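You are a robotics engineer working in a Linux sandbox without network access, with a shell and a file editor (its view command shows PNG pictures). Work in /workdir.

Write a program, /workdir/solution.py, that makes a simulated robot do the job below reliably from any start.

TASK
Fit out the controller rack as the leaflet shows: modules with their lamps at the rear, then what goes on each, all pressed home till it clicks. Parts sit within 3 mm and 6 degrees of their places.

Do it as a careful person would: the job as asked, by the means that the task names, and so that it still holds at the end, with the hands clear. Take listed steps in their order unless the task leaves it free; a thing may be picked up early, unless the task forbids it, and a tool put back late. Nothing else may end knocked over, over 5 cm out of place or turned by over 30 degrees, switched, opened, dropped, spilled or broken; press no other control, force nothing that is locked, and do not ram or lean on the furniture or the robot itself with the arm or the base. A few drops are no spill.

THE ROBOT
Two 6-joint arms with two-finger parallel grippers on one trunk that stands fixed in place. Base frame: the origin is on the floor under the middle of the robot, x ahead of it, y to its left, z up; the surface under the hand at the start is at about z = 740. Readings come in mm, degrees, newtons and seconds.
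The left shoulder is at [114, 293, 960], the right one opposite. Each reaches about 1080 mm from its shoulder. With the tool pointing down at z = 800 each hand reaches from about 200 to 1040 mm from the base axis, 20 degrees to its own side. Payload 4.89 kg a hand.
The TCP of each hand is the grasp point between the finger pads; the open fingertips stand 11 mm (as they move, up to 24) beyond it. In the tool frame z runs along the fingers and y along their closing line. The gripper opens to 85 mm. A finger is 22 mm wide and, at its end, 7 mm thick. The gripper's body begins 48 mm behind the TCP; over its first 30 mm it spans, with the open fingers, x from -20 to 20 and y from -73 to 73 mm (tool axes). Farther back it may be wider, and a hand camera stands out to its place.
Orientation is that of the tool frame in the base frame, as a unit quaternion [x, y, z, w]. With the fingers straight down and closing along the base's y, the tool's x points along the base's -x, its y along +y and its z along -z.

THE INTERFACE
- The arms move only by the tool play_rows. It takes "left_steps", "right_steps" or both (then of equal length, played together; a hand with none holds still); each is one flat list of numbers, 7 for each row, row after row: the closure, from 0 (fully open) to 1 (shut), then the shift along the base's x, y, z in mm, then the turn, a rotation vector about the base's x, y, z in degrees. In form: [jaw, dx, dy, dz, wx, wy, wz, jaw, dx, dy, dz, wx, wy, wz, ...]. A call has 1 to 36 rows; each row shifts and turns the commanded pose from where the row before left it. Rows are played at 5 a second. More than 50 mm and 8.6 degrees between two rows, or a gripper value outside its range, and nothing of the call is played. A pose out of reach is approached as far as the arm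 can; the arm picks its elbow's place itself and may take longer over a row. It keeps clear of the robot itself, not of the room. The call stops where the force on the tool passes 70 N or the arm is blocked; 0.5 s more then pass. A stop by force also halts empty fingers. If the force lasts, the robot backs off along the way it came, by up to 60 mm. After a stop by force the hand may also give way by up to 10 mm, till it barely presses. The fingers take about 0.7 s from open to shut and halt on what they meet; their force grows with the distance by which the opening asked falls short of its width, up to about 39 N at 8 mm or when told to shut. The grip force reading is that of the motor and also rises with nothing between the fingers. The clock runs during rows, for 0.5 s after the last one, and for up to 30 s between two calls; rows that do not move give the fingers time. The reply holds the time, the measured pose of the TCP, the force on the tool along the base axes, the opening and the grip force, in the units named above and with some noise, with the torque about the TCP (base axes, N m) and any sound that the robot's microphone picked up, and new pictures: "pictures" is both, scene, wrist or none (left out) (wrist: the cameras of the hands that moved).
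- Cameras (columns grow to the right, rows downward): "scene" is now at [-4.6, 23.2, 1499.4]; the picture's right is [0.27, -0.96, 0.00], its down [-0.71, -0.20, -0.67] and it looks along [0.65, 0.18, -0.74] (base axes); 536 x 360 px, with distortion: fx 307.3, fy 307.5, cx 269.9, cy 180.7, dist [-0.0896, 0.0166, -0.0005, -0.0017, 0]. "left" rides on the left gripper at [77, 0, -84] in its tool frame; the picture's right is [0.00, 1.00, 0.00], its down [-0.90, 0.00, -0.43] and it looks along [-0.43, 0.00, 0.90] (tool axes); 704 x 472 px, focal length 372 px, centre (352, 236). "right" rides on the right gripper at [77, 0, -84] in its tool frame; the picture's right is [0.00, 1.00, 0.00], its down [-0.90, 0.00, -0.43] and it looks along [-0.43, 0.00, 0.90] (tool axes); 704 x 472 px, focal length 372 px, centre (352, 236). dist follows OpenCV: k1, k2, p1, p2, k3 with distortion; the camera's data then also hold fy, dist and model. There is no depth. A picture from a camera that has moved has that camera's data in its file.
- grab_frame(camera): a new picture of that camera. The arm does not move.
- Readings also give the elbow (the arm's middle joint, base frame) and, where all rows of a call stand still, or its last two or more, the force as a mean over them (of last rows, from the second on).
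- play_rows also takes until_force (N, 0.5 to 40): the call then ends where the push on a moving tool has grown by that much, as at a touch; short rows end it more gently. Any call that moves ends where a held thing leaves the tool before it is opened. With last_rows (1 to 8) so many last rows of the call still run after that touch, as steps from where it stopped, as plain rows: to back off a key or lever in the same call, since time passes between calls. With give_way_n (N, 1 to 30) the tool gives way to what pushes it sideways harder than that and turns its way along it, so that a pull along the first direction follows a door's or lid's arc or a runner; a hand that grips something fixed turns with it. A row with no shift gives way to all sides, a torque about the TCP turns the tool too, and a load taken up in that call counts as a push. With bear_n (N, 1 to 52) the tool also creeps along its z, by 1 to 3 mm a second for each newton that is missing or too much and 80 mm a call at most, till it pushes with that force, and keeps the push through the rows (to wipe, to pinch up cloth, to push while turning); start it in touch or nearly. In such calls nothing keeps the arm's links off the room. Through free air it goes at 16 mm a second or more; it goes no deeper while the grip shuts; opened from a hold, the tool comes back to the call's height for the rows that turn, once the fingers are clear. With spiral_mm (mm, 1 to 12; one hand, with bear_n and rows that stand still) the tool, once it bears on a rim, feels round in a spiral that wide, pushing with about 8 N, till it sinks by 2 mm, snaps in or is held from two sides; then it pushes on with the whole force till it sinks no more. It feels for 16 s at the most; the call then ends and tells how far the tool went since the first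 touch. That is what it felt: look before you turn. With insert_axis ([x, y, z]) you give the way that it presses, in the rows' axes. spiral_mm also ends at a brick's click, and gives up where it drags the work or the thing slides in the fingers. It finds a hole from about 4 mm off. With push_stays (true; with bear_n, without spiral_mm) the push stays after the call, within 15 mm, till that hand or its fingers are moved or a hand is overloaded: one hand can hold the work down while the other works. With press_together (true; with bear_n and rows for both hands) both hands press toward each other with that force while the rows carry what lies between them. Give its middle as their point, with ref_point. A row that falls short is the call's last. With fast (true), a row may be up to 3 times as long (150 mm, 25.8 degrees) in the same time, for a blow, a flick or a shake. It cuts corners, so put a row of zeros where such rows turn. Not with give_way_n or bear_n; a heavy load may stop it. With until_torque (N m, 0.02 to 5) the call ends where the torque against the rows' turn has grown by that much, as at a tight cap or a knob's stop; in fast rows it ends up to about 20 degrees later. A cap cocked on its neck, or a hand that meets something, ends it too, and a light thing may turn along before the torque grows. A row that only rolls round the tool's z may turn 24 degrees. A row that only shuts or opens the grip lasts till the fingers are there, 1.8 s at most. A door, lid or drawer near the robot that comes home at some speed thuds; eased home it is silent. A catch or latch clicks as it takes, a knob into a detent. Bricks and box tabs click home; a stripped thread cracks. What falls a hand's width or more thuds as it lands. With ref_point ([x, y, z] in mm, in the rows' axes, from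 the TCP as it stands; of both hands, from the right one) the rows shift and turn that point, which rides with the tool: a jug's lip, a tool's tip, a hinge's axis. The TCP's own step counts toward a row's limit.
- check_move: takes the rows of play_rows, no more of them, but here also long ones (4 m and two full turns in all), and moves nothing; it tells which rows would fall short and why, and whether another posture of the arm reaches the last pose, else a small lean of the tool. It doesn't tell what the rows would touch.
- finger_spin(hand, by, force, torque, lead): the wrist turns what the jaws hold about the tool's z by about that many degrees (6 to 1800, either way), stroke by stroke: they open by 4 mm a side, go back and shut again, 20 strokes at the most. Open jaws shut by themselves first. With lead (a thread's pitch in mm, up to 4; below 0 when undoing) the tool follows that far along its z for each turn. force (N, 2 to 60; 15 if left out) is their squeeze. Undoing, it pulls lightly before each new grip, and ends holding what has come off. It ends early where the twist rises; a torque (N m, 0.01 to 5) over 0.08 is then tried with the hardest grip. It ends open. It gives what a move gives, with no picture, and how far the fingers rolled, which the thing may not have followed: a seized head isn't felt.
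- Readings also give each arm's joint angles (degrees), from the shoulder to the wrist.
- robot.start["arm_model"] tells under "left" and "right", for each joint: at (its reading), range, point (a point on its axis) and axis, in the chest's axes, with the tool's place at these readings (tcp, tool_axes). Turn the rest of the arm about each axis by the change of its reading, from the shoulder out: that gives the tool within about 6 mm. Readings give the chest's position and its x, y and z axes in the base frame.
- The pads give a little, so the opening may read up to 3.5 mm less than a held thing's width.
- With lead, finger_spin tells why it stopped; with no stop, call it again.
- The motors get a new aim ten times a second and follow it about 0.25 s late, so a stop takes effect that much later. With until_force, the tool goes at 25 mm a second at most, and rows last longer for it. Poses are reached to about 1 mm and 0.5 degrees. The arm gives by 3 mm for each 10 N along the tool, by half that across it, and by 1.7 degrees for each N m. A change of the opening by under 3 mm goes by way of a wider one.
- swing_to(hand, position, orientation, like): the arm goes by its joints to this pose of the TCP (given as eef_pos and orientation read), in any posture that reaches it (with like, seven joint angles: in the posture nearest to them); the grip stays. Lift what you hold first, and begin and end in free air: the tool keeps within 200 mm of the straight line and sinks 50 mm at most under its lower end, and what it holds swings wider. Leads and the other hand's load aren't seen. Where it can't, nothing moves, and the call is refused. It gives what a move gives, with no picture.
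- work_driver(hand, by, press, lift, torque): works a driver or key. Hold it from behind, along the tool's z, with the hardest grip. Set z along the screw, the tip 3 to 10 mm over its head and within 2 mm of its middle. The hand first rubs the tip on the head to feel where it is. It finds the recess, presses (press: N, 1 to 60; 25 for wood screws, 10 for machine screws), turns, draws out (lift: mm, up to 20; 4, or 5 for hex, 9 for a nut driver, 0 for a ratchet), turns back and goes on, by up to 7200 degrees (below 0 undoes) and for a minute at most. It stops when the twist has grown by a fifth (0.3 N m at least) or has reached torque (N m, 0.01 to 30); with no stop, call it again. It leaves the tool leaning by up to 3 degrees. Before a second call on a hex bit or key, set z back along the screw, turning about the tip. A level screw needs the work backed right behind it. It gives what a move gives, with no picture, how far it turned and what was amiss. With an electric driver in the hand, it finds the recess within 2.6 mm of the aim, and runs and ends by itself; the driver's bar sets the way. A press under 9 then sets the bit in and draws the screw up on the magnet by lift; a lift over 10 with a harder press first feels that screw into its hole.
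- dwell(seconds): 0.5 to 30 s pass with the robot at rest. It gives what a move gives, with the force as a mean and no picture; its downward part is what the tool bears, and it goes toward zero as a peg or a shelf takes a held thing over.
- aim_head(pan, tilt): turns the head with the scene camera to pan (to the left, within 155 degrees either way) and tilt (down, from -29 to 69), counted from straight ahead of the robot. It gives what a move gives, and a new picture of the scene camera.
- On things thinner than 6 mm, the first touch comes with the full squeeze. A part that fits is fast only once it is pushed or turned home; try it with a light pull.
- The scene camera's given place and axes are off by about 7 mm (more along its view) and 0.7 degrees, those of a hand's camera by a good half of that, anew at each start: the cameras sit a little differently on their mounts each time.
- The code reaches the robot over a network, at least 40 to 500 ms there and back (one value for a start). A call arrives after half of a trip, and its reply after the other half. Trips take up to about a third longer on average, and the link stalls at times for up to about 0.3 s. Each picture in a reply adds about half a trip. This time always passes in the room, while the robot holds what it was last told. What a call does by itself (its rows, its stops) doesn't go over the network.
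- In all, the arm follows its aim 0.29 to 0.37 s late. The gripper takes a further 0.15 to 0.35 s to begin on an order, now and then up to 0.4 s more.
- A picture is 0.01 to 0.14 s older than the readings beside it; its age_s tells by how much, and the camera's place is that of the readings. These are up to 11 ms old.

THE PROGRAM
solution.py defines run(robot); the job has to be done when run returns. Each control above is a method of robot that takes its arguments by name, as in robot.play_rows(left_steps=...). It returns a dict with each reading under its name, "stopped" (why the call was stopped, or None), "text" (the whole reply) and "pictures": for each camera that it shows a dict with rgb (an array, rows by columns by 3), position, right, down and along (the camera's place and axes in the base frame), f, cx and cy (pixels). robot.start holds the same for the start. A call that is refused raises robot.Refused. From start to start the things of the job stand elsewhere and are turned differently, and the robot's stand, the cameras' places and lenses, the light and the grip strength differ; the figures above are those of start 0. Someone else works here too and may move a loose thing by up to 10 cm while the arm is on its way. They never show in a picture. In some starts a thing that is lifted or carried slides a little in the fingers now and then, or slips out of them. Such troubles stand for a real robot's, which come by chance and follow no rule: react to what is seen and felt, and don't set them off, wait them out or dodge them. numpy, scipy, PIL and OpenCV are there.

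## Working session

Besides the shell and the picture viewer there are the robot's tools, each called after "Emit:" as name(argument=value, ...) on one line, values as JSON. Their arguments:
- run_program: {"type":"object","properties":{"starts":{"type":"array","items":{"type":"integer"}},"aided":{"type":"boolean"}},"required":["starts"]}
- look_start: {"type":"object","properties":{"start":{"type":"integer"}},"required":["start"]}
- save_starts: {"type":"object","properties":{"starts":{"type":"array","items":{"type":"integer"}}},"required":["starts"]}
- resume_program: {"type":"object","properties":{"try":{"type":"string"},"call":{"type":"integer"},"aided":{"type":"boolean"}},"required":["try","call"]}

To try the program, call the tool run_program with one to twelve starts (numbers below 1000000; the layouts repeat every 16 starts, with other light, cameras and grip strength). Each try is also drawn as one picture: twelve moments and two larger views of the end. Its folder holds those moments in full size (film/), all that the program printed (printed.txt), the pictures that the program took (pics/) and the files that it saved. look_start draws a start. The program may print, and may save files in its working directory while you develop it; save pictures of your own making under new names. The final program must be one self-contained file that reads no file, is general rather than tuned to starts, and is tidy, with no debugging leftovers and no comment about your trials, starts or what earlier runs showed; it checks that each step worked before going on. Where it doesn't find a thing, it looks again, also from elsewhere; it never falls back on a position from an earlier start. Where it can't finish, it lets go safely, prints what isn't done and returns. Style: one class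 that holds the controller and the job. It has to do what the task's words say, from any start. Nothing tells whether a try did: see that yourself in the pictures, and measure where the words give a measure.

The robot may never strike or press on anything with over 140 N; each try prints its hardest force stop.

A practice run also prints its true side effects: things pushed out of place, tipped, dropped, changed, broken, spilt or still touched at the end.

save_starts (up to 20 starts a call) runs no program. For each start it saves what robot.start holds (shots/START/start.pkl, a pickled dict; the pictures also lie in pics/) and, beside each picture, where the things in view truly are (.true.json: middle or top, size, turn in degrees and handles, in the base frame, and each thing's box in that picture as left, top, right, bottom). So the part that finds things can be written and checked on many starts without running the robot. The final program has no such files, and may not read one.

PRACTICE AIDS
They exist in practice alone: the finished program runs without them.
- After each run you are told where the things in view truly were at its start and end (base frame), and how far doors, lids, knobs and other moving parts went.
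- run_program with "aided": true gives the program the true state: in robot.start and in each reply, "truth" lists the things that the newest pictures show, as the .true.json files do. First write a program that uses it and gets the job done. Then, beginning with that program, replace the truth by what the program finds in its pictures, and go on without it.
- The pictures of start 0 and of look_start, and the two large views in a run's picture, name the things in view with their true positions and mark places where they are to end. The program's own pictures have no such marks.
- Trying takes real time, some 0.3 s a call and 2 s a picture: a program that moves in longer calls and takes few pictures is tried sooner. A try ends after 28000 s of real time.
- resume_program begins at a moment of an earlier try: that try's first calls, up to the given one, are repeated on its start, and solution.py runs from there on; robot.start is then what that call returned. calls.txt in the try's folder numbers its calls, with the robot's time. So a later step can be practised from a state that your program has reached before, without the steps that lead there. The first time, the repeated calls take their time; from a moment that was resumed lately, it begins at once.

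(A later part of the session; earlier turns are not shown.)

```bash
cd /workdir; cat src/10_head.py src/20_geo.py src/30_see.py src/32_fit.py src/38_class.py
```

```text
"""Fits out the controller rack as its leaflet shows.

Lengths are in mm, angles in degrees, forces in N. A pose is a 4 x 4 matrix, in the base frame unless said otherwise.
A part's frame has x across its width, y toward its rear and z up, with the origin in the middle of its body.
"""
from itertools import combinations, permutations, product
from types import SimpleNamespace as Record

import cv2
import numpy as np
from scipy import ndimage
from scipy.optimize import least_squares
from scipy.spatial import cKDTree
from scipy.spatial.transform import Rotation

X, Y, Z = np.eye(3)
DOWN = np.diag([-1.0, 1.0, -1.0])
SIDE = {"left": 1, "right": -1}

# The arm and its gripper.
UPPER_ARM, FOREARM, WRIST_OFFSET, WRIST_LINK, WRIST_TO_TCP = 425, 392, 134, 100, 242
FULL_OPENING, APPROACH, GIVE_PER_NEWTON = 85, 48, 0.55
CAMERA_SLANT = 25.5
CAMERA_PLACE = np.array([77.0, 0.0, -84.5])
CAMERA_AXES = np.array([[0, -0.9025, -0.4307], [1, 0, 0], [0, -0.4307, 0.9025]])

# Colours, each a stretch of (log(red / green), log(blue / green)) with its spread, once the bench top is BENCH_RGB.
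BENCH_RGB = np.float32([92, 120, 118])
HUES = {"bench": ((-0.265, -0.03), (-0.235, -0.01), 0.035), "board": ((0.1, -0.24), (0.15, -0.33), 0.05),
        "grey": ((-0.11, 0.11), (0.03, -0.05), 0.06), "blue": ((-0.35, 0.44), (-1.6, 1.05), 0.12),
        "yellow": ((0.04, -0.65), (0.1, -1.3), 0.1), "orange": ((0.45, -0.55), (0.6, -1.0), 0.1),
        "red": ((0.42, 0.0), (0.95, -0.05), 0.12), "green": ((-0.45, -0.21), (-0.8, -0.38), 0.07),
        "lamp": ((-0.33, -0.48), (-0.55, -0.85), 0.08)}

# The rack's frame lies on the bench under its middle, x along the row of slots, y toward the rear.
SLOTS = (-87.0, -32.2, 11.6, 40.4, 69.2, 98.0)
SLOT_FLOOR, SLOT_DEPTH, SOCKET_DEPTH, SOCKET_Y = 24, 8, 6, -5
PADS, PAD_AREA = np.array([[x, 13, SLOT_FLOOR] for x in SLOTS]), 12 * 22

# The leaflet's list, slot by slot: name, colour and size of the module, then of what goes on it.
LEAFLET = [(("power module", "grey", (44, 56, 62)), ("power connector", "orange", (14, 24, 22))),
           (("processor module", "grey", (52, 56, 62)), ("memory cartridge", "blue", (22, 10, 22))),
           (("input module", "yellow", (22, 56, 62)), ("terminal block", "green", (12, 34, 22))),
           (("output module", "red", (22, 56, 62)), ("terminal block", "green", (12, 34, 22))),
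           (("analogue module", "blue", (22, 56, 62)), ("terminal block", "green", (12, 34, 22))),
           (("counter module", "grey", (22, 56, 62)), ("terminal block", "green", (12, 34, 22)))]
FITTING_ORDER = (2, 3, 4, 5, 1, 0)

BENCH_LEVEL, BOARD_HEIGHT, PART_HEIGHT = 740, 8, 80
LAMP_Y, MOST_TRIES = 22, 12

# Where a part rests on the rim of its seat, it is eased through these offsets: x, y and yaw.
FEELING = np.array([(0, 0, 0), (0, 0, 1), (0, 0, -1), (1.2, 0, 0), (0, 1.2, 0.8), (-1.2, 0, 0), (0, -1.2, -0.8),
                    (0, 0, 2), (0, 0, 0), (0, 0, -2)])

# Views of the rack's pads: mm to the left of its middle, distance, heading, slant.
RACK_VIEWS = [(-110, 290, 0, 0), (0, 230, -75, 26), (0, 230, 0, 38), (0, 190, 0, 13), (0, 230, 75, 26), (110, 290, 0, 0)]
# Views of the bench: mm ahead of the rack and to its left, heading, slant.
PARTS_SIDE = [(-120, 130, 0, 13), (40, 130, 0, 13), (150, 230, -30, 26), (200, 450, 10, 26), (40, 370, 0, 0),
              (30, 560, 40, 26), (-130, 540, 40, 13), (-130, 340, 0, 0)]
OTHER_SIDE = [(0, 0, 0, 50), (0, 0, -90, 38), (-150, -100, 0, 13), (-100, -300, -30, 13), (120, -250, -30, 26),
              (330, 560, 10, 38)]

CORNERS = np.array(list(product((-1.0, 1.0), repeat=3)))
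EDGES = np.array([pair for pair in combinations(range(8), 2) if pair[0] ^ pair[1] in (1, 2, 4)])
QUARTER_TURNS = np.round(Rotation.create_group("O").as_matrix())


def turn(axis, degrees):
    """Rotation matrices about an axis, for one angle or many."""
    return Rotation.from_rotvec(np.multiply.outer(degrees, axis), degrees=True).as_matrix()


def pose(place=(0, 0, 0), axes=np.eye(3)):
    place, axes = np.asarray(place, float), np.asarray(axes, float)
    result = np.zeros(np.broadcast_shapes(place.shape[:-1], axes.shape[:-2]) + (4, 4))
    result[..., :3, :3], result[..., :3, 3], result[..., 3, 3] = axes, place, 1
    return result


def inverse(poses):
    axes = np.swapaxes(poses[..., :3, :3], -1, -2)
    return pose(-(axes @ poses[..., :3, 3:])[..., 0], axes)


def apply(poses, points):
    """Points (n, 3) of the posed frame or frames, in the outer frame."""
    return np.asarray(points, float) @ np.swapaxes(poses[..., :3, :3], -1, -2) + poses[..., None, :3, 3]


def nudged(start, change):
    """The pose shifted by change[:3] and turned about its own origin by the rotation vector change[3:]."""
    change = np.asarray(change, float)
    spin = Rotation.from_rotvec(change[..., 3:].reshape(-1, 3), degrees=True).as_matrix()
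    return pose(start[..., :3, 3] + change[..., :3], spin.reshape(change.shape[:-1] + (3, 3)) @ start[..., :3, :3])


def difference(start, end):
    """The change that nudges start into end."""
    spin = Rotation.from_matrix(end[..., :3, :3] @ np.swapaxes(start[..., :3, :3], -1, -2))
    return np.concatenate([end[..., :3, 3] - start[..., :3, 3], spin.as_rotvec(degrees=True)], -1)


def length(vectors):
    return np.linalg.norm(vectors, axis=-1)


def unit(vectors):
    return vectors / np.maximum(length(vectors), 1e-9)[..., None]


def angle_to(vectors, direction):
    return np.degrees(np.arccos(np.clip(vectors @ direction, -1, 1)))


def wrapped(degrees):
    return (degrees + 180) % 360 - 180


def block(low, high, frame=np.eye(4)):
    """A box as (pose, half sizes), from two opposite corners in the given frame."""
    low, high = np.asarray(low, float), np.asarray(high, float)
    return frame @ pose((low + high) / 2), np.abs(high - low) / 2


def placed(boxes, frame):
    return [(frame @ own, half) for own, half in boxes]


def grown(boxes, margin):
    return [(frame, half + margin) for frame, half in boxes]


def stacked(boxes):
    return np.array([box[0] for box in boxes]), np.array([box[1] for box in boxes])


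def point_gaps(points, boxes):
    """Signed distances from points (..., 3) to each of m boxes, as (..., m)."""
    frames, halves = stacked(boxes)
    into = inverse(frames)[:, :3].reshape(-1, 4)
    out = np.abs(points @ into[:, :3].T + into[:, 3]).reshape(*points.shape[:-1], len(boxes), 3) - halves
    return length(np.maximum(out, 0)) + np.minimum(out.max(-1), 0)


def pair_gaps(first, first_half, second, second_half, enough):
    """The widest gap along any separating axis, for n pairs of boxes; below zero where they overlap."""
    relative = inverse(first) @ second
    axes, offset = relative[:, :3, :3], relative[:, :3, 3]

    def widest(tests, which):
        reach = np.abs(tests) @ first_half[:, None] + np.abs(tests @ axes[which]) @ second_half[which, :, None]
        return (np.abs(tests @ offset[which, :, None]) - reach)[..., 0].max(1)

    own, other = np.broadcast_to(np.eye(3), axes.shape), np.swapaxes(axes, 1, 2)
    gaps = widest(np.concatenate([own, other], 1), slice(None))
    close = np.nonzero((gaps < enough) & (gaps > -15))[0]
    crossed = np.cross(own[close, :, None], other[close, None]).reshape(-1, 9, 3)
    gaps[close] = np.maximum(gaps[close], widest(np.where(length(crossed)[..., None] > 1e-3, unit(crossed), X), close))
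    return gaps


def box_gaps(frames, riders, boxes, enough=15.0, hopeless=-np.inf):
    """For each frame, the least gap (up to enough) between the boxes that ride on it and the standing boxes."""
    gaps = np.full(len(frames), enough)
    for rider, half in riders:
        live = np.nonzero(gaps > hopeless)[0]
        if len(live) and boxes:
            posed = frames[live] @ rider
            middle = posed[:, :3, 3].mean(0)
            reach = length(posed[:, :3, 3] - middle).max() + length(half) + enough
            near = [box for box, gap in zip(boxes, point_gaps(middle, boxes)) if gap < reach] or boxes[:1]
            places, halves = stacked(near)
            which, box = np.nonzero(point_gaps(posed[:, :3, 3], near) < length(half) + enough)
            np.minimum.at(gaps, live[which], pair_gaps(posed[which], half, places[box], halves[box], enough))
    return gaps


def hidden(eye, points, boxes):
    """Which of the points lie behind one of the boxes, seen from eye."""
    if not boxes:
        return np.zeros(len(points), bool)
    frames, halves = stacked(boxes)
    into = inverse(frames)
    start = apply(into, [eye])
    ray = apply(into, points) - start
    ray = np.where(np.abs(ray) < 1e-9, 1e-9, ray)
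    one, two = (-halves[:, None] - start) / ray, (halves[:, None] - start) / ray
    enter, leave = np.minimum(one, two).max(-1), np.maximum(one, two).min(-1)
    return ((enter < leave) & (leave > 0) & (enter < 1)).any(0)


def tip_reach(opening):
    """How far the fingertips stand beyond the TCP; they swing on 57.5 mm links."""
    return np.sqrt(57.5 ** 2 - (opening / 2 - 5.5) ** 2) - 33


def finger_boxes(opening):
    tip, inner = tip_reach(opening), opening / 2
    return [block((-half, side * near, top), (half, side * far, bottom)) for side in (-1, 1)
            for half, near, far, top, bottom in [(11, inner, inner + 7, tip - 38, tip),
                                                 (9, inner + 7, inner + 13.5, tip - 38, tip - 6),
                                                 (18, inner, inner + 21, tip - 50, tip - 35),
                                                 (15, inner + 15, inner + 32, tip - 62, tip - 42),
                                                 (20, inner * 0.55, inner + 15, -60, tip - 50)]]


def gripper_boxes(opening):
    """The gripper with its camera, in the tool frame; all but the fingers with a margin."""
    body = [block((-22, -43, -102), (22, 43, -47)), block((-17, -74, -98), (17, 74, -52)),
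            block((-41, -41, -165), (41, 41, -97)), block((-59, -21, -123), (-28, 21, -77)),
            block((36, -9, -128), (70, 9, -100)), block((59, -18, -119), (103, 18, -78))]
    return finger_boxes(opening) + body


def swept_boxes(opening):
    """The room that the open gripper takes on its last stretch toward a part."""
    return [(pose(-APPROACH / 2 * Z) @ frame, half + APPROACH / 2 * Z) for frame, half in gripper_boxes(opening)]


def pick_first(rows, most):
    """The indices of the first few among each set of equal rows."""
    kinds = np.unique(rows, axis=0, return_inverse=True)[1].ravel()
    return np.concatenate([np.nonzero(kinds == kind)[0][:most] for kind in range(kinds.max() + 1)])


def lean_and_yaw(axes):
    """Splits tool axes into a lean from straight down (a rotation vector) and a yaw."""
    lean = unit(np.cross(-Z, axes[:, 2])) * angle_to(axes[:, 2], -Z)
    flat = Rotation.from_rotvec(lean, degrees=True).as_matrix().T @ axes @ DOWN
    return lean, np.degrees(np.arctan2(flat[1, 0], flat[0, 0]))


def tool_axes(lean, yaw):
    return Rotation.from_rotvec(lean, degrees=True).as_matrix() @ turn(Z, yaw) @ DOWN


# The ways that a box can rest: upright, on each of its four sides, upside down.
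STANCES = np.array([np.eye(3), turn(X, 90), turn(X, -90), turn(Y, 90), turn(Y, -90), turn(X, 180)])

# The fixtures, as boxes in their own frames. The rack: its plate, its body, the rim of its slots and its earth block.
RACK = [block((-135, -65, 0), (135, 65, 4)), block((-115, -40, 0), (115, 40, SLOT_FLOOR)),
        block((-112.5, -31.5, 0), (112.5, 31.5, SLOT_FLOOR + SLOT_DEPTH)), block((-118, -59, 0), (-90, -45, 18))]
BOARD = block((-175, -90, 0), (175, 90, BOARD_HEIGHT))
LEAFLET_SHEET = block((-210, 0, 0), (210, 3, 306), pose(axes=turn(X, -30)))
LEAFLET_STAND = [LEAFLET_SHEET, block((-210, 0, 0), (210, 195, 4))]


def hue_table():
    """The nearest of the HUES for each cell of a grid over log(red / green) and log(blue / green)."""
    cells = (np.stack(np.mgrid[:400, :400], -1) - 199.5) / 100
    distances = []
    for start, end, spread in HUES.values():
        way = np.subtract(end, start)
        share = np.clip((cells - start) @ way / (way @ way), 0, 1)
        distances.append(length(cells - start - share[..., None] * way) / spread)
    return np.argmin(distances, 0).astype(np.uint8)


def tones(rgb):
    logs = np.log(rgb + 7)
    return logs[..., ::2] - logs[..., 1:2]


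def bench_colour(rgb):
    """The bench top's colour in a picture, or None if too little of it shows."""
    bench = (length(tones(rgb) - HUES["bench"][0]) < 0.11) & (rgb[..., 1] > 45)
    return np.median(rgb[bench], 0) if bench.mean() > 0.12 else None


def colour_labels(rgb, table):
    """Each pixel's index in HUES. What is nearly black counts as grey, though it may mirror the bench or the board."""
    cells, names = np.clip(tones(rgb) * 100 + 200, 0, 399).astype(int), list(HUES)
    labels = table[cells[..., 0], cells[..., 1]]
    labels[(labels <= names.index("board")) & (rgb.sum(2) < 135)] = names.index("grey")
    return labels


def labelled(view, *names):
    return np.isin(view.labels, [list(HUES).index(name) for name in names])


def project(view, points):
    local = (points - view.frame[:3, 3]) @ view.frame[:3, :3]
    return local[..., :2] / np.maximum(local[..., 2:], 5) * view.focal + view.centre


def on_level(view, pixels, height):
    """Where the rays through the pixels meet a level plane."""
    rays = np.insert((pixels - view.centre) / view.focal, 2, 1, -1) @ view.frame[:3, :3].T
    return view.frame[:3, 3] + rays * ((height - view.frame[2, 3]) / np.minimum(rays[..., 2:], -1e-3))


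def sample(image, pixels, border=cv2.BORDER_CONSTANT):
    """The image's values at pixels (..., 2); zero beyond its border unless that is replicated."""
    flat = np.clip(pixels, -2e4, 2e4).reshape(-1, 2).astype(np.float32)
    rows = np.resize(flat, (len(flat) // 256 + 1, 256, 2))
    values = cv2.remap(image.astype(np.float32, copy=False), rows, None, cv2.INTER_LINEAR, borderMode=border)
    return values.reshape(-1, *image.shape[2:])[:len(flat)].reshape(pixels.shape[:-1] + image.shape[2:])


def covered(view, boxes, margin=0.0):
    """The pixels that the boxes cover."""
    mask = np.zeros(view.labels.shape, np.uint8)
    for frame, half in boxes:
        outline = np.clip(project(view, apply(frame, CORNERS * (half + margin))), -2e4, 2e4)
        cv2.fillConvexPoly(mask, cv2.convexHull(np.round(outline).astype(np.int32)), 1)
    return mask > 0


def pad_places(view, height):
    """The middles of all blobs that might be the rack's contact pads, as pixels and on the pads' level."""
    gold = cv2.morphologyEx(labelled(view, "board", "yellow", "lamp", "green").astype(np.uint8), cv2.MORPH_CLOSE, None)
    count, blobs, stats, middles = cv2.connectedComponentsWithStats(gold)
    strength, pixels = -tones(view.rgb)[..., 1], []
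    for blob in range(1, count):
        left, top, wide, high, area = stats[blob]
        ray = on_level(view, middles[blob], height) - view.frame[:3, 3]
        window = np.s_[max(top - 4, 0):top + high + 4, max(left - 4, 0):left + wide + 4]
< truncated lines 320-327 >
...ape(pixels, (-1, 2))
    return pixels, on_level(view, pixels, height)


def rack_in(view, level):
    """The rack's frame from the pattern of its contact pads, with the pads met and their pixels; None if not seen."""
    pixels, places = pad_places(view, level + PADS[0, 2])
    best, least = None, np.inf
    for (one, two), (first, last) in product(permutations(range(len(places)), 2), [(0, 5), (0, 4), (1, 5)]):
        way = (places[two] - places[one]) / (PADS[last, 0] - PADS[first, 0])
        if abs(length(way) - 1) < 0.13:
            expected = places[one] + np.outer(PADS[:, 0] - PADS[first, 0], way)
            gaps = length(expected[:, None] - places)
            met, misfit = gaps.min(1) < 2.5, np.minimum(gaps.min(1), 2.5).sum()
            if met.sum() >= 5 and misfit < least:
                axes = turn(Z, np.degrees(np.arctan2(way[1], way[0])))
                best, least = Record(rack=pose(expected.mean(0) - axes @ PADS.mean(0), axes), pads=PADS[met],
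                                     pixels=pixels[gaps.argmin(1)[met]]), misfit
    return best


def make_part(name, hue, size, seat, socket=None, module=None):
    """A part with its boxes, its seat in the rack's frame and the marks that tell which way round it is.

    A mark is a cue, a face's normal, and three rows of points on that face: the cue is strong only on the first.
    """
    half, is_module = np.array(size) / 2, socket is not None
    boxes = [(np.eye(4), half)]
    if is_module:
        rim = np.array([socket[0] / 2 + 2.8, socket[1] / 2 + 2.8, SOCKET_DEPTH / 2])
        boxes.append((pose([0, SOCKET_Y, half[2] + rim[2]]), rim))
        lamps = np.array([[[x, y, half[2]] for x in (-5, 0, 5)] for y in (LAMP_Y, 12, -LAMP_Y)])
        label = np.array([[[x, -half[1], z + up] for x in (-5, -2, 2, 5) for up in (-2, 0, 2)] for z in (19.5, -20, -23)])
        marks = [("lamp", Z, lamps), ("print", -Y, label)]
    elif name == "memory cartridge":
        ribs = np.array([[[x, half[1], z * side] for x in (-5, -2, 2, 5) for z in (2, 3.5, 5, 6.5)] for side in (1, -1, -1)])
        marks = [("grain", side * Y, ribs * (1, side, 1)) for side in (-1, 1)]
    else:
        wires = (-5, 5) if name == "power connector" else np.arange(-12.5, 13, 5)
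        holes = np.array([[[half[0], y, z] for y in wires] for z in (2.2, -2.4, 6.8)])
        marks = [("dark", side * X, holes * (side, 1, 1)) for side in (-1, 1)]
    alike = QUARTER_TURNS[length(np.abs(QUARTER_TURNS) @ half - half) < (8 if is_module else 2)]
    return Record(name=name, hue=hue, half=half, is_module=is_module, boxes=boxes, marks=marks, alike=pose(axes=alike),
                  seat=pose(seat), depth=SLOT_DEPTH if is_module else SOCKET_DEPTH, module=module,
                  grasps=grasps_of(half, is_module), frame=None, oriented=False, held=False, given_up=False,
                  seated=False, clicked=False, offset=np.zeros(3), tries=0, bias=np.zeros((3, 3)))


def hover_height(part, home):
    """How high over its target a part is brought: over a seat, clear of the neighbours."""
    return 2 * part.half[2] + part.depth + 10 if home else 22


def parts_of_leaflet():
    """All parts in the order of fitting."""
    modules = [make_part(*module, (x, 0, SLOT_FLOOR + module[2][2] / 2), top[2])
               for x, (module, top) in zip(SLOTS, LEAFLET)]
    tops = [make_part(*top, module.seat[:3, 3] + (0, SOCKET_Y, module.half[2] + top[2][2] / 2), module=module)
            for module, (_, top) in zip(modules, LEAFLET)]
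    return modules + [tops[slot] for slot in FITTING_ORDER]


def grasps_of(half, is_module):
    """Ways to hold a box: tool poses in its frame, the axis and width gripped, and a cost for a poor hold."""
    pad = np.array([[x, 0, -z] for x in np.arange(-10.5, 11) for z in np.arange(0.5, 38)])
    good_area, offsets, step = (620, (-12, 0, 12), 7.5) if is_module else (260, range(-8, 9, 2), 1.5)
    grasps = []
    for axis, side, angle in product(range(3), (-1, 1), range(0, 360, 15)):
        closing = side * np.eye(3)[axis]
        along = turn(closing, angle) @ (Y if axis == 2 else -Z)
        axes, extent = np.column_stack([np.cross(closing, along), closing, along]), np.abs(along) @ half
        socket = SOCKET_DEPTH * (is_module and axis == 2)
        width = 2 * half[axis] + socket
        for offset, bite in product(offsets, np.arange(7, min(1.6 * extent, 38), step)):
            tip = axes @ (offset, 0, bite - extent)
            touch = tip + pad @ axes.T
            touch = touch[(np.abs(touch) < half).all(1)]
            if len(touch) > 0.22 * good_area:
                cost = max(good_area / len(touch), 1) + length(touch.mean(0)) / length(half) + abs(offset) / 40
                grasps.append((pose(tip - tip_reach(width) * along + socket / 2 * Z, axes), axis, width, cost))
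    return Record(**dict(zip(("tools", "axes", "widths", "costs"), map(np.array, zip(*grasps)))))


def sunk(frames, half, level):
    """How far the lowest corner of a box at these frames lies under the level."""
    return level - frames[..., 2, 3] + np.abs(frames[..., 2, :3]) @ half


def running_sums(weights):
    """Running sums along the rows of a weight picture and of its magnitude, for outline_sums."""
    sums = np.cumsum(np.dstack([weights, np.abs(weights)]), 1, dtype=np.float32)
    sums[[0, -1]] = 0
    return sums


def outline_sums(view, sums, frames, half, count=18):
    """The sums of the weights and of their magnitudes within the outline of a box at each frame, as (n, 2)."""
    corners = project(view, apply(frames, CORNERS * half)).astype(np.float32)
    top, height = corners[..., 1].min(1)[:, None], np.ptp(corners[..., 1], axis=1)[:, None]
    rows = top + height * np.linspace(0.5 / count, 1 - 0.5 / count, count, dtype=np.float32)
    start = corners[:, EDGES[:, 0], None]
    way = corners[:, EDGES[:, 1], None] - start
    share = (rows[:, None] - start[..., 1]) / (way[..., 1] + 1e-4)
    crosses, columns = np.abs(share - 0.5) <= 0.5001, start[..., 0] + share * way[..., 0] - 0.5
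    left, right = (sample(sums, np.stack([ends, rows], -1), cv2.BORDER_REPLICATE)
                   for ends in (np.where(crosses, columns, 1e6).min(1), np.where(crosses, columns, -1e6).max(1)))
    return (right - left).mean(1) * height


def climb(score, frames, spread, rounds, tries=20, floor=None):
    """Improves each of the frames by random nudges that shrink from round to round; the best come first."""
    random, values = np.random.default_rng(0), score(frames)
    for scale in np.geomspace(1, 0.12, rounds):
        changes = random.normal(size=(len(frames), tries, 6)) * spread * scale
        trials = nudged(frames[:, None], changes * (random.random(changes.shape) < 0.6))
        if floor is not None:
            trials[..., 2, 3] += np.maximum(sunk(trials, *floor), 0)
        trials = np.concatenate([frames[:, None], trials], 1)
        scores = np.column_stack([values, score(trials[:, 1:].reshape(-1, 4, 4)).reshape(-1, tries)])
        frames, values = trials[np.arange(len(trials)), scores.argmax(1)], scores.max(1)
    return frames[np.argsort(-values)]


def mark_evidence(part, frames, views, screens):
    """How clearly the part's marks show where each of the frames has them: about 1 if so, 0 or less if not."""
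    (total, weight), screens = np.zeros((2, len(frames))), grown(screens, 2)
    for view, (cue, normal, rows) in product(views, part.marks):
        points, eye = apply(frames, rows.reshape(-1, 3)), view.frame[:3, 3]
        sight, pixels = eye - points.mean(1), project(view, points).reshape(len(frames), 3, -1, 2)
        clear = (sample(~view.blind, pixels) > 0.99) & ~hidden(eye, points.reshape(-1, 3), screens).reshape(pixels.shape[:-1])
        values, clear = sample(view.cues[cue], pixels), clear.all(1)
        facing = (unit(sight) * (frames[:, :3, :3] @ normal)).sum(1)
        worth = np.clip(facing - 0.2, 0, 0.6) * (view.focal / length(sight)) ** 2
        if cue in ("grain", "print"):
            worth *= facing * view.focal / length(sight) > 0.75
        total += worth * ((values[:, 0] - values[:, 1:].mean(1)) * clear).mean(1)
        weight += worth * clear.mean(1)
    return total / (weight + 0.1)


def edge_points(boxes):
    """Points along the edges of boxes, with each edge's direction and the normals of its two faces."""
    points, ways, normals = [], [], []
    for (own, half), (one, two) in product(boxes, CORNERS[EDGES]):
        count = int(np.clip(length((two - one) * half) / 3, 1, 12))
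        shares = (np.arange(count) + 0.8) / (count + 0.6)
        points.append(apply(own, (one + np.outer(shares, two - one)) * (half - 0.15)))
        ways += [own[:3, :3] @ (two - one) / 2] * count
        normals += [np.diag(one)[one == two] @ own[:3, :3].T] * count
    return np.concatenate(points), np.array(ways), np.array(normals)


def edge_matches(view, edges, frame, screens, reach):
    """Pairs the edge points in sight with the strongest steps of colour across them, within about reach mm."""
    points, ways, normals = edges
    posed, eye = apply(frame, points), view.frame[:3, 3]
    sight = unit(eye - posed)
    facing = np.einsum("nfi,ni->nf", normals @ frame[:3, :3].T, sight)
    pixels = project(view, posed)
    along = project(view, posed + ways @ frame[:3, :3].T) - pixels
    across, scale = unit(along)[:, ::-1] * (1, -1), view.focal / length(eye - frame[:3, 3])
    steps = np.arange(-1.6, 1.61, 0.1) * max(reach * scale, 1.5)
    lines = pixels[:, None] + steps[:, None] * across[:, None]
    seen = (facing.max(1) > 0.15) & (length(along) > 0.3 * scale) & (sample(~view.blind, lines).min(1) > 0.99)
    seen &= ~hidden(eye, posed + sight, screens)
    lines, across = lines[seen], across[seen]
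    rise = length(sample(view.keen, lines + 0.7 * across[:, None]) - sample(view.keen, lines - 0.7 * across[:, None]))
    peaks = (rise[:, 1:-1] >= rise[:, :-2]) & (rise[:, 1:-1] >= rise[:, 2:])
    merit = peaks * np.sqrt(rise[:, 1:-1]) * np.exp(-2 * (steps[1:-1] / steps[-1]) ** 2)
    index, best = np.arange(len(rise)), merit.argmax(1) + 1
    before, peak, after = (rise[index, best + shift] for shift in (-1, 0, 1))
    offset = steps[best] + (steps[1] - steps[0]) * np.clip((after - before) / (4 * peak - 2 * (before + after) + 1e-6), -1, 1)
    return Record(view=view, points=points[seen], across=across, scale=scale, outline=facing[seen].min(1) < 0,
                  targets=pixels[seen] + offset[:, None] * across, weights=np.clip(peak / 14, 0, 1) * peaks.any(1))


def snapped(boxes, frame, views, screens, freedom=(4, 4, 4, 8, 8, 8), reaches=(3, 2, 1.2, 1.2)):
    """Fits the boxes' edges to the pictures, nudging the frame about as far as freedom allows along its own axes.

    Also gives the share of the outline that lies on a step of colour.
    """
    edges, change = edge_points(boxes), np.zeros(6)

    def moved(trial):
        return frame @ nudged(np.eye(4), trial * freedom)

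    def offsets(trial):
        fitted = moved(trial)
        return [((project(match.view, apply(fitted, match.points)) - match.targets) * match.across).sum(1)
                for match in matches]

    for reach in reaches:
        at = moved(change)
        matches = [edge_matches(view, edges, at, screens + placed(boxes, at), reach) for view in views]
        weights = np.concatenate([match.weights for match in matches])
        pixel = np.concatenate([np.full(len(match.weights), max(0.5, 0.3 * match.scale)) for match in matches])
        change = least_squares(lambda trial: np.concatenate([np.concatenate(offsets(trial)) * weights / pixel, trial]),
                               change, loss="cauchy", f_scale=reach / 1.2, max_nfev=12).x
    met = (np.abs(np.concatenate(offsets(change))) < 2 * pixel) & (weights > 0.3)
    outline = np.concatenate([match.outline for match in matches])
    return moved(change), met[outline].sum() / (outline.sum() + 3)


def face_points(boxes, eye, step):
    """Points on the faces of the boxes that show from eye, and a little beyond their edges."""
    points = []
    for (own, half), axis, side in product(boxes, range(3), (-1, 1)):
        spans = [[side * size] if index == axis else np.arange(-size - 1.2, size + 1.2, step)
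                 for index, size in enumerate(half)]
        face = apply(own, np.stack(np.meshgrid(*spans), -1).reshape(-1, 3))
        points.append(face[unit(eye - face) @ own[:3, axis] * side > 0.1])
    points = np.concatenate(points)
    return points[~hidden(eye, points + 0.5 * unit(eye - points), boxes)]


def slid(part, grip, before, after):
    """The part's frame in the tool's, from how it has moved between two views of the hand's camera, and the match.

    A part may slide between the pads and turn about their axis; mostly it slides the way that its weight pulls.
    """
    eye = inverse(before.tool @ grip) @ before.frame
    points = face_points(part.boxes, eye[:3, 3], 1.1 if part.is_module else 0.6)
    points = points[sample(~before.blind, project(before, apply(before.tool @ grip, points))) > 0.99]
    pull = unit(-(before.tool[2, :3] + after.tool[2, :3]) * (1, 0, 1))

    def steps_in(view):
        return np.dstack([np.sqrt(length(np.gradient(view.keen, axis=axis)) + 1) for axis in (0, 1)])

    def pattern(view, steps, frames):
        values = sample(steps, project(view, apply(view.tool @ frames, points))).reshape(len(frames), -1)
        return unit(values - values.mean(1, keepdims=True))

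    def match(frames):
        return pattern(after, now, frames) @ then

    def score(frames):
        change = difference(grip, frames)
        down = np.maximum(change[:, :3] @ pull, 0)
        odd = length(change[:, :3] - np.outer(down, pull)) / 1.5 + length(change[:, 3:]) / 3
        return match(frames) - 0.02 * odd - 0.001 * down

    now, then = steps_in(after), pattern(before, steps_in(before), grip[None])[0]
    ways = np.concatenate([np.outer(np.arange(-8, 17, 0.8), pull), np.outer(np.arange(-6, 7), np.cross(Y, pull))])
    starts = pose(ways) @ grip
    best = climb(score, starts[np.argsort(-score(starts))[:3]], (1.5, 0, 1.5, 0, 3, 0), 12)[0]
    return best, match(best[None])[0]


class Job:
    """The controller and the job."""

    def __init__(self, robot):
        self.robot, self.reply, self.clicks = robot, robot.start, 0
        self.bases = {hand: np.add(robot.start["chest position"], robot.start["arm_model"][hand]["point"][0])
                      for hand in SIDE}
        self.hand, self.closure = "right", dict.fromkeys(SIDE, 0.0)
        self.hues = hue_table()
        self.gains = dict.fromkeys([*SIDE, "scene"], np.float32(1))
        self.mounts = dict.fromkeys([*SIDE, "scene"], np.zeros(7))
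        self.level, self.racks = BENCH_LEVEL, {}
        self.rack = self.heading = self.bench = self.board = self.leaflet = self.bare = self.clutter = None
        self.overview, self.trouble, self.carrying = [], None, None
        self.parts, self.random = parts_of_leaflet(), np.random.default_rng(0)
```

```bash
cd /workdir; cat src/40_motion.py
```

```text
    # ------------------------------------------------------------------ the arms

    def tool(self, hand):
        return pose(self.reply[f"{hand}_eef_pos"], Rotation.from_quat(self.reply[f"{hand}_orientation"]).as_matrix())

    def force(self):
        return np.array(self.reply[f"{self.hand}_force"])

    def width(self, hand):
        return float(np.clip(self.reply[f"{hand}_grip_width"], 0, FULL_OPENING))

    def posture(self, hand, tools):
        """Solves the arm for tool poses: whether it reaches them, its azimuth and roll, and balls that cover it."""
        side, base = SIDE[hand], self.bases[hand]
        along = tools[:, :3, 2]
        wrist = tools[:, :3, 3] - WRIST_TO_TCP * along
        radius = np.maximum(length((wrist - base)[:, :2]), WRIST_OFFSET)
        azimuth = np.arctan2(*(wrist - base)[:, 1::-1].T) + side * np.arcsin(WRIST_OFFSET / radius)
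        ahead = np.stack([np.cos(azimuth), np.sin(azimuth), 0 * azimuth], 1)
        across = np.cross(Z, ahead)
        link = np.cross(along, across)
        bend, link = length(link), unit(link)
        middle = wrist - WRIST_LINK * link
        end = middle + side * (WRIST_OFFSET - 7) * across
        out, up = ((end - base) * ahead).sum(1), (end - base)[:, 2]
        span = np.hypot(out, up)
        rise = np.arctan2(up, out) + np.arccos(
            np.clip((UPPER_ARM ** 2 + span ** 2 - FOREARM ** 2) / (2 * UPPER_ARM * span), -1, 1))
        elbow = base + UPPER_ARM * (np.cos(rise)[:, None] * ahead + np.sin(rise)[:, None] * Z)
        nose = -tools[:, :3, 0]
        roll = np.degrees(np.arctan2(-(np.cross(link, nose) * along).sum(1), (link * nose).sum(1)))
        balls = [(wrist + 60 * along, 42), (wrist + 20 * along, 42), (wrist - 20 * along, 43), (wrist - 50 * link, 42),
                 (middle - 12 * link, 43), ((middle + end) / 2, 42), (end + side * 13 * across, 42),
                 (elbow, 62), (elbow - side * 130 * across, 62)]
        balls += [(end + (elbow - end) * share, 45) for share in (0.15, 0.3, 0.5, 0.75)]
        reaches = (radius > 200) & (span > 260) & (span < 803) & (out > 60) & (bend > 0.4) & (np.abs(roll) < 171)
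        reaches &= (-side * np.degrees(azimuth) < 50) & (length(middle[:, :2]) > 255) & (length(wrist[:, :2]) > 255)
        return Record(reaches=reaches, azimuth=np.degrees(azimuth), roll=roll, span=span,
                      centres=np.stack([ball[0] for ball in balls], 1), radii=np.array([ball[1] for ball in balls]))

    def arm_gaps(self, hand, tools, boxes):
        """The arm's room from the boxes, beyond a margin; far below zero where it doesn't reach."""
        arm = self.posture(hand, tools)
        gaps = (point_gaps(arm.centres, boxes).min(2) - arm.radii).min(1) - 10
        return np.where(arm.reaches, gaps, -1000)

    def gaps(self, hand, tools, riders, boxes):
        """The least room that the arm and what rides on the tool have at each of the tool poses."""
        gaps = self.arm_gaps(hand, tools, boxes)
        worth = gaps > -100
        gaps[worth] = np.minimum(gaps[worth], box_gaps(tools[worth], riders, boxes))
        return gaps

    def glide(self, hand, start, end, step=42.0, spin=7.8):
        """Poses from start (left out) to end, turning the way that the wrist's range allows."""
        arm = self.posture(hand, np.array([start, end]))
        (lean0, yaw0), (lean1, yaw1) = lean_and_yaw(start[:3, :3]), lean_and_yaw(end[:3, :3])
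        near = arm.azimuth + arm.roll
        yaw0, yaw1 = near + wrapped(np.array([yaw0, yaw1]) - near)
        if length(difference(start, end)[3:]) < 6:
            yaw1 = yaw0 + wrapped(yaw1 - yaw0)
        swing = np.hypot(length(lean1 - lean0), yaw1 - yaw0) + 0.3 * min(length(lean1 - lean0), abs(yaw1 - yaw0))
        count = int(max(length(end[:3, 3] - start[:3, 3]) / step, swing / spin)) + 1
        share = np.arange(1, count + 1) / count
        return pose(start[:3, 3] + np.outer(share, end[:3, 3] - start[:3, 3]),
                    tool_axes(lean0 + np.outer(share, lean1 - lean0), yaw0 + share * (yaw1 - yaw0)))

    def route(self, hand, start, goal, riders, boxes):
        """The corners of a free way from start to goal, as low as may be; None if there is none.

        Straight above its ends the way may be as tight as they are; the farther from there, the more room it needs.
        """
        ends = self.gaps(hand, np.array([start, goal]), riders, boxes)
        if ends[1] < -100:
            return None

        def free(corners):
            path = np.concatenate([self.glide(hand, a, b, 14.0, 6.0) for a, b in zip([start] + corners, corners)])
            away = length(path[:, None, :2, 3] - np.array([start[:2, 3], goal[:2, 3]]))
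            away += length(path[:, None, :3, :3] - np.array([start[:3, :3], goal[:3, :3]])).sum(-1) * 30
            needed = np.where(away < 2, ends - 1.5, np.maximum(ends - 1.5, 0) + away / 7).min(1).clip(max=9)
            if np.abs(np.diff(self.posture(hand, np.concatenate([[start], path])).roll)).max() > 90:
                return False
            return (self.gaps(hand, path, riders, boxes) >= needed).all()

        def at_height(tool, height):
            return pose([*tool[:2, 3], max(tool[2, 3], height)], tool[:3, :3])

        if free([goal]):
            return [goal]
        low = min(start[2, 3], goal[2, 3])
        heights = [low + rise for rise in (25, 50, 80, 110, 150, 200, 270)]
        for height in heights:
            corners = [at_height(start, height), at_height(goal, height), goal]
            if free(corners):
                return corners
        middle = (start[:3, 3] + goal[:3, 3]) / 2
        for height, (back, aside) in product(heights[2:], [(0, 0), (90, 0), (90, 100), (180, 60), (0, 120)]):
            via = np.array([middle[0] - back, middle[1] - aside * np.sign(middle[1] - 50), max(height, self.level + 150)])
            upright = [tool_axes(np.zeros(3), lean_and_yaw(tool[:3, :3])[1]) for tool in (start, goal)]
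            for axes in ([start[:3, :3], goal[:3, :3]], upright):
                corners = [at_height(start, height), *pose(via, axes), at_height(goal, height), goal]
                if free(corners):
                    return corners
        return None

    def listen(self):
        """Counts the clicks. After a pop, no part that was pressed home can be trusted to be so."""
        heard = " ".join(line for line in self.reply["text"].splitlines() if line.startswith("heard"))
        self.clicks += "snap" in heard or "click" in heard
        if "pop" in heard:
            for part in self.parts:
                part.clicked = False

    def play(self, hand, changes, **options):
        """Plays rows of shifts and turns with the fingers as last told; False if the call was stopped."""
        rows = [[self.closure[hand], *change] for change in np.asarray(changes, float).tolist()]
        for first in range(0, len(rows), 36):
            self.reply = self.robot.play_rows(**{f"{hand}_steps": sum(rows[first:first + 36], [])}, **options)
            self.listen()
            if self.reply["stopped"]:
                return False
        return True

    def move(self, hand, corners, step=42.0, **options):
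        """Moves straight from corner to corner; False if stopped or left short."""
        at, changes = self.tool(hand), []
        for corner in corners:
            if length(difference(at, corner)) < 0.05:
                continue
            path = np.concatenate([[at], self.glide(hand, at, corner, step)])
            changes += [*difference(path[:-1], path[1:]), np.zeros(6)]
            at = corner
        if changes and not self.play(hand, changes, **options):
            return False
        return length(difference(self.tool(hand), at)) < 8

    def set_fingers(self, hand, opening):
        self.closure[hand] = float(np.clip(1 - opening / FULL_OPENING, 0, 1))
        return self.play(hand, np.zeros((3, 6)))

    def travel(self, hand, goal, load=(), boxes=None):
        """Takes a free way to the goal, with the load's boxes riding on the tool; False if it didn't get there."""
        riders = gripper_boxes(self.width(hand)) + list(load)
        corners = self.route(hand, self.tool(hand), goal, riders, self.obstacles() if boxes is None else boxes)
        return corners is not None and self.move(hand, corners)

    def parking(self, hand):
        return pose(self.bases[hand] + ([270, -110, 170] if hand == "left" else [330, -30, 140]), DOWN)

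    def parked_arm(self, working):
        """Boxes round the other arm, once it is parked."""
        other = "left" if working == "right" else "right"
        tool = self.parking(other)
        arm = self.posture(other, tool[None])
        links = [(pose(centre), np.full(3, radius)) for centre, radius in zip(arm.centres[0], arm.radii)]
        return links + [block((-65, -80, -170), (110, 80, 30), tool)]

    def use(self, hand):
        """Makes room for this hand by parking the other."""
        other = "left" if hand == "right" else "right"
        if length(self.tool(other)[:3, 3] - self.parking(other)[:3, 3]) > 30:
            self.travel(other, self.parking(other))
        self.hand, self.rack = hand, self.racks.get(hand, self.rack)
        self.level = self.rack[2, 3]
```

```bash
cd /workdir; cat src/50_find.py
```

```text
    # ------------------------------------------------------------------ pictures

    def view_of(self, camera, picture, opening=FULL_OPENING):
        """A picture with its colours sorted and its camera's place; a hand's own fingers are marked as blind."""
        rgb, focal = picture["rgb"], picture["f"]
        centre = np.array([picture["cx"], picture["cy"]]) - 0.5
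        if np.any(picture.get("dist", 0)):
            lens = np.array([[focal, 0, centre[0]], [0, focal, centre[1]], [0, 0, 1]])
            rgb = cv2.undistort(rgb, lens, np.array(picture["dist"], float))
        soft = cv2.GaussianBlur(rgb.astype(np.float32), (0, 0), 0.7)
        bench = bench_colour(soft)
        if bench is not None:
            self.gains[camera] = BENCH_RGB / bench
        soft *= self.gains[camera]
        shade = np.log(soft.sum(2) + 20)
        axes = Rotation.from_matrix(np.transpose([picture["right"], picture["down"], picture["along"]])).as_matrix()
        view = Record(camera=camera, rgb=soft, labels=colour_labels(soft, self.hues), opening=opening,
                      given=pose(picture["position"], axes), given_focal=focal, centre=centre,
                      keen=np.dstack([soft.mean(2), 1.5 * (soft[..., ::2] - soft[..., 1:2])]))
        grain = np.abs(shade - cv2.GaussianBlur(shade, (0, 0), 1.0))
        lamp = labelled(view, "lamp") + 0.5 * labelled(view, "green")
        view.cues = {"dark": -2 * shade, "grain": 40 * grain, "print": np.minimum(40 * grain, 0.9),
                     "lamp": 2 * cv2.GaussianBlur(lamp.astype(np.float32), (0, 0), 1.5)}
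        return self.mounted(view)

    def mounted(self, view):
        """Puts a view's camera where it is known to sit on its mount."""
        mount = self.mounts[view.camera]
        view.frame, view.focal = view.given @ nudged(np.eye(4), mount[:6]), view.given_focal + mount[6]
        view.tool = view.given @ inverse(pose(CAMERA_PLACE, CAMERA_AXES))
        fingers = placed(finger_boxes(view.opening), view.tool) if view.camera in SIDE else []
        view.blind = covered(view, fingers, 1.5)
        return view

    def calibrate(self, hand, sightings):
        """Finds the rack and the camera's place on the hand together, from views of the contact pads."""
        start = sightings[-1][1].rack

        def misfits(guess):
            rack = nudged(start, [*guess[:3], 0, 0, guess[3]])
            errors = [guess[4:] / (15, 15, 40, 2, 2, 2, 5)]
            for view, seen in sightings:
                camera = Record(frame=view.given @ nudged(np.eye(4), guess[4:10]), centre=view.centre,
                                focal=view.given_focal + guess[10])
                errors.append((project(camera, apply(rack, seen.pads)) - seen.pixels).ravel())
            return np.concatenate(errors)

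        fit = least_squares(misfits, np.zeros(11), loss="soft_l1", f_scale=0.4)
        self.mounts[hand], self.racks[hand] = fit.x[4:], nudged(start, [*fit.x[:3], 0, 0, fit.x[3]])
        self.rack, self.level = self.racks[hand], self.racks[hand][2, 3]
        return np.median(np.abs(fit.fun[7:])) < 0.6

    # ------------------------------------------------------------------ the bench and what stands on it

    def bench_grid(self, step, low=(-330, -520), high=(520, 900)):
        """Points on the bench top's level round the rack, as (ahead, left, 3)."""
        ahead, left = np.meshgrid(*(np.arange(a, b, step) for a, b in zip(low, high)), indexing="ij")
        return apply(self.rack, np.stack([-left, ahead, 0 * left], -1).reshape(-1, 3)).reshape(*left.shape, 3)

    def fit_fixture(self, views, box, starts, inside, outside):
        """The frame on the bench at which a box covers most of one colour and least of others."""
        sums = [running_sums((labelled(view, inside) - 4.0 * labelled(view, *outside)) * ~view.blind) for view in views]

        def score(frames):
            return sum(outline_sums(view, table, frames @ box[0], box[1], 60)[:, 0] for view, table in zip(views, sums))

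        return climb(score, starts[np.argsort(-score(starts))[:6]], (25, 25, 0, 0, 0, 5), 14)[0]

    def map_bench(self, views):
        """Measures how far the bench top goes, and where the board and the leaflet stand."""
        grid = self.bench_grid(5)
        tops = sum(sample(labelled(view, "bench", "board") & ~view.blind, project(view, grid)) * view.focal ** 4
                   for view in views)
        sights = sum(sample(~view.blind, project(view, grid)) * view.focal ** 4 for view in views)
        top = cv2.morphologyEx((tops > 0.4 * sights).astype(np.uint8), cv2.MORPH_OPEN, np.ones((5, 5)))
        inner = apply(inverse(self.rack), grid[top > 0])
        self.bench = np.percentile(inner[:, :2], 0.02, 0), np.percentile(inner[:, :2], 99.98, 0)
        spots, yaws = self.bench_grid(50)[..., None, :], turn(Z, np.arange(0, 180, 15))
        starts = pose(spots, yaws @ self.rack[:3, :3]).reshape(-1, 4, 4)
        self.board = self.fit_fixture(views, BOARD, starts, "board", ["bench"])
        spots, yaws = self.bench_grid(30, (80, -100), (330, 400))[..., None, :], turn(Z, [-15, 0, 15])
        starts = pose(spots, yaws @ self.rack[:3, :3]).reshape(-1, 4, 4)
        self.leaflet = self.fit_fixture(views, LEAFLET_SHEET, starts, "grey", ["bench", "board"])
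        near = [view for view in views if view.camera in SIDE]
        self.leaflet = snapped([LEAFLET_SHEET], self.leaflet, near, [], (10, 10, 0, 0, 0, 3), (10, 6, 3))[0]

    def map_clutter(self, views):
        """Notes where the bench top is seen to be bare, and where something unknown lies on it."""
        grid = self.bench_grid(8).reshape(-1, 3) + 4 * Z
        known = grown(self.screens(), 5)
        bare, sights = np.zeros((2, len(grid)))
        for view in views:
            pixels = project(view, grid)
            seen = sample(~view.blind & ~covered(view, known), pixels) * (length(grid - view.frame[:3, 3]) < 600)
            bare += seen * sample(labelled(view, "bench"), pixels)
            sights += seen
        self.bare = grid[(sights > 0.9) & (bare > 0.7 * sights)] - 4 * Z
        self.clutter = grid[(sights > 0.9) & (bare < 0.35 * sights) & self.on_bench(grid, 12)] - 4 * Z

    def on_bench(self, points, margin=0.0):
        inner = (points - self.rack[:3, 3]) @ self.rack[:3, :2]
        return ((inner > self.bench[0] + margin) & (inner < self.bench[1] - margin)).all(-1)

    def part_boxes(self, but=None):
        return [box for part in self.parts if part is not but and part.frame is not None
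                for box in placed(part.boxes, part.frame)]

    def screens(self, but=None):
        """What may hide a part from the camera."""
        fixtures = placed(RACK[:2], self.rack) + placed(LEAFLET_STAND, self.leaflet)
        return self.part_boxes(but) + fixtures + placed([BOARD], pose(-0.7 * Z) @ self.board)

    # ------------------------------------------------------------------ finding parts

    def weights(self, part, view):
        """+1 where a picture has the part's colour and nothing else accounts for it, -1 on bare bench or board."""
        others = [other for other in self.parts if other is not part and other.frame is not None]
        rivals = [other for other in others if part.hue in ("grey", other.hue) or part.hue == "green" and not other.seated]
        known = [box for other in rivals for box in placed(other.boxes, other.frame)] + placed(LEAFLET_STAND, self.leaflet)
        known += placed({"grey": RACK, "yellow": RACK[-1:]}.get(part.hue, []), self.rack)
        hued = labelled(view, part.hue, "lamp") if part.hue in ("grey", "green") else labelled(view, part.hue)
        own, bare = hued & ~covered(view, known, 1.5), labelled(view, "bench", "board")
        if part.hue == "grey":
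            rows, columns = np.nonzero(own)
            own[rows, columns] = self.on_bench(on_level(view, np.column_stack([columns, rows]), self.level), 8)
        vivid = labelled(view, "red", "yellow", "blue")
        foreign = 0.4 * (~hued & (vivid | (not part.is_module)) & ~covered(view, self.screens(part)))
        return (own - np.maximum(bare, foreign)).astype(np.float32) * ~view.blind

    def fill(self, part, frame, views):
        """How well the outline at this frame is filled with the part's colour (-1 to 1), and the share of it that tells."""
        colour = seen = area = 0
        board = placed([BOARD], self.board)
        for view in views:
            outline = covered(view, [(frame, part.half - 1)])
            if hidden(view.frame[:3, 3], apply(frame, CORNERS * (part.half - 2)), board).any():
                outline &= ~covered(view, board, 1)
            weights = self.weights(part, view)[outline]
            corners = np.clip(project(view, apply(frame, CORNERS * (part.half - 1))), -2e4, 2e4).astype(np.float32)
            colour, seen = colour + weights.sum(), seen + np.abs(weights).sum()
            area += cv2.contourArea(cv2.convexHull(corners))
        return colour / (seen + 1), seen / (area + 1)

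    def in_sight(self, point, views, most=6):
        """The nearest views that have the point in their picture."""
        showing = [view for view in views if length(view.frame[:3, 3] - point) < 560
                   and (np.abs(project(view, point) - view.centre) < view.centre).all()]
        return sorted(showing, key=lambda view: length(view.frame[:3, 3] - point))[:most]

    def likely_places(self, part, views):
        """The places where the views agree best on the part's colour."""
        grid = self.bench_grid(7)[..., None, :] + np.outer(np.arange(6, 120, 11), Z)
        votes, voices = np.zeros((2,) + grid.shape[:3], np.float32)
        for view in views:
            if not hasattr(view, "cells"):
                view.cells = project(view, grid).astype(np.float32)
            vote = sample(self.weights(part, view), view.cells)
            votes += vote
            voices += np.abs(vote)
        size = 0.075 * np.cbrt(part.half.prod())
        agreement = ndimage.gaussian_filter(np.maximum(votes / (voices + 1), -0.2), (size, size, size / 2), mode="nearest")
        agreement *= self.on_bench(grid) * np.linspace(1, 0.8, grid.shape[2])
        places = []
        while agreement.max() > 0.2 and len(places) < 5:
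            places.append(grid[np.unravel_index(agreement.argmax(), agreement.shape)])
            agreement[length((grid - places[-1]) * (1, 1, 0.5)) < length(part.half) + 8] = 0
        return places

    def laid_flat(self, part, frame, slack):
        """The part's frames when flat on the bench or the board, as far as they are within slack mm of this one."""
        upward = np.abs(frame[2, :3]) > np.cos(np.radians(1.6 * slack))
        up = frame[:3, :3] @ (upward * np.sign(frame[2, :3]))
        rises = self.level + part.half @ upward + np.array([0, BOARD_HEIGHT]) - frame[2, 3]
        return [nudged(frame, [0, 0, rise, *unit(np.cross(up, Z)) * angle_to(up, Z)])
                for rise in rises if upward.any() and abs(rise) < slack]

    def rested(self, part, frame, views, give):
        """Fits a part that lies flat, moving it by about give mm; None if it doesn't lie so."""
        for flat in self.laid_flat(part, frame, 2.5):
            upward = np.abs(flat[2, :3]) > 0.9
            return snapped(part.boxes, flat, views, self.screens(part), np.concatenate([~upward, upward]) * give)
        return None

    def fit_part(self, part, views, place, known=None):
        """The part's frame near a place, the quality of the fit, and how clearly its marks show."""
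        views = self.in_sight(place, views)
        if not views:
            return Record(frame=None, quality=0, evidence=0)
        sums, screens = [running_sums(self.weights(part, view)) for view in views], self.screens(part)
        floor, size = (part.half, self.level - 0.5), length(part.half)

        def score(frames):
            return sum(outline_sums(view, table, frames, part.half)[:, 0] for view, table in zip(views, sums))

        def refined(frame):
            fits = [snapped(part.boxes[:1], start, views, screens) for start in [frame, *self.laid_flat(part, frame, 7)]]
            variants = max(fits, key=lambda fit: fit[1])[0] @ part.alike
            odds = mark_evidence(part, variants, views, screens) + 0.05 * variants[:, 2, 2]
            likely = variants[odds >= odds.max() - 0.3] if part.is_module else variants[[odds.argmax()]]
            fit = max((snapped(part.boxes, variant, views, screens) for variant in likely), key=lambda fit: fit[1])
            frame, support = self.rested(part, fit[0], views, 3) or fit
            fill, seen = self.fill(part, frame, views)
            quality = min(support, fill + 0.25 if seen > 0.1 else 1) * (sunk(frame, *floor) < 4)
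            return Record(frame=frame, quality=quality, evidence=mark_evidence(part, frame[None], views, screens)[0])

        best = Record(frame=None, quality=0, evidence=0) if known is None else refined(known)
        if best.quality < 0.8:
            resting = turn(Z, np.arange(0, 180, 15))[:, None] @ [np.eye(3), turn(X, 90), turn(Y, 90)]
            axes = np.concatenate([resting.reshape(-1, 3, 3), Rotation.random(40, random_state=0).as_matrix()])
            starts = pose(place + np.concatenate([[0 * Z], 0.2 * size * CORNERS])[:, None], axes).reshape(-1, 4, 4)
            starts[:, 2, 3] += np.maximum(sunk(starts, *floor), 0)
            starts = climb(score, starts[np.argsort(-score(starts))[:40]], [0.2 * size] * 3 + [14] * 3, 5, 12, floor)
            found = climb(score, starts[:8], [0.1 * size] * 3 + [8] * 3, 9, 24, floor)[0]
            best = max(best, refined(found), key=lambda fit: fit.quality)
        return best

    def adopt(self, part, fit):
        """Takes over a fit if it is good enough; otherwise the part's place is unknown."""
        part.frame, part.oriented = fit.frame if fit.quality > 0.55 else None, fit.evidence > 0.3
        return part.frame is not None

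    def detect(self, views):
        """Looks in the views for the parts whose places aren't known: big before small, clear before doubtful."""
        for least in (0.8, 0):
            for part in sorted(self.missing(), key=lambda part: -part.half.prod()):
                best = Record(frame=None, quality=0, evidence=0)
                for place in self.likely_places(part, views):
                    best = max(best, self.fit_part(part, views, place), key=lambda fit: fit.quality)
                    if best.quality > 0.8:
                        break
                if best.quality >= least:
                    self.adopt(part, best)

    def missing(self):
        return [part for part in self.parts if part.frame is None and not part.held]

    def loose(self):
        return [part for part in self.parts if part.frame is not None and not part.seated]

    def review(self, views):
        """Forgets the loose parts that the views show to be gone from their places; False if there were any."""
        gone = []
        for part in self.loose():
            fill, seen = self.fill(part, part.frame, self.in_sight(part.frame[:3, 3], views))
            if seen > 0.3 and fill < 0.25:
                gone.append(part)
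        for part in gone:
            self.lose(part)
        return not gone

    def lose(self, part, near=None):
        self.trouble = part.frame[:3, 3] if near is None else near
        part.frame, part.seated, part.clicked, part.held = None, False, False, False
```

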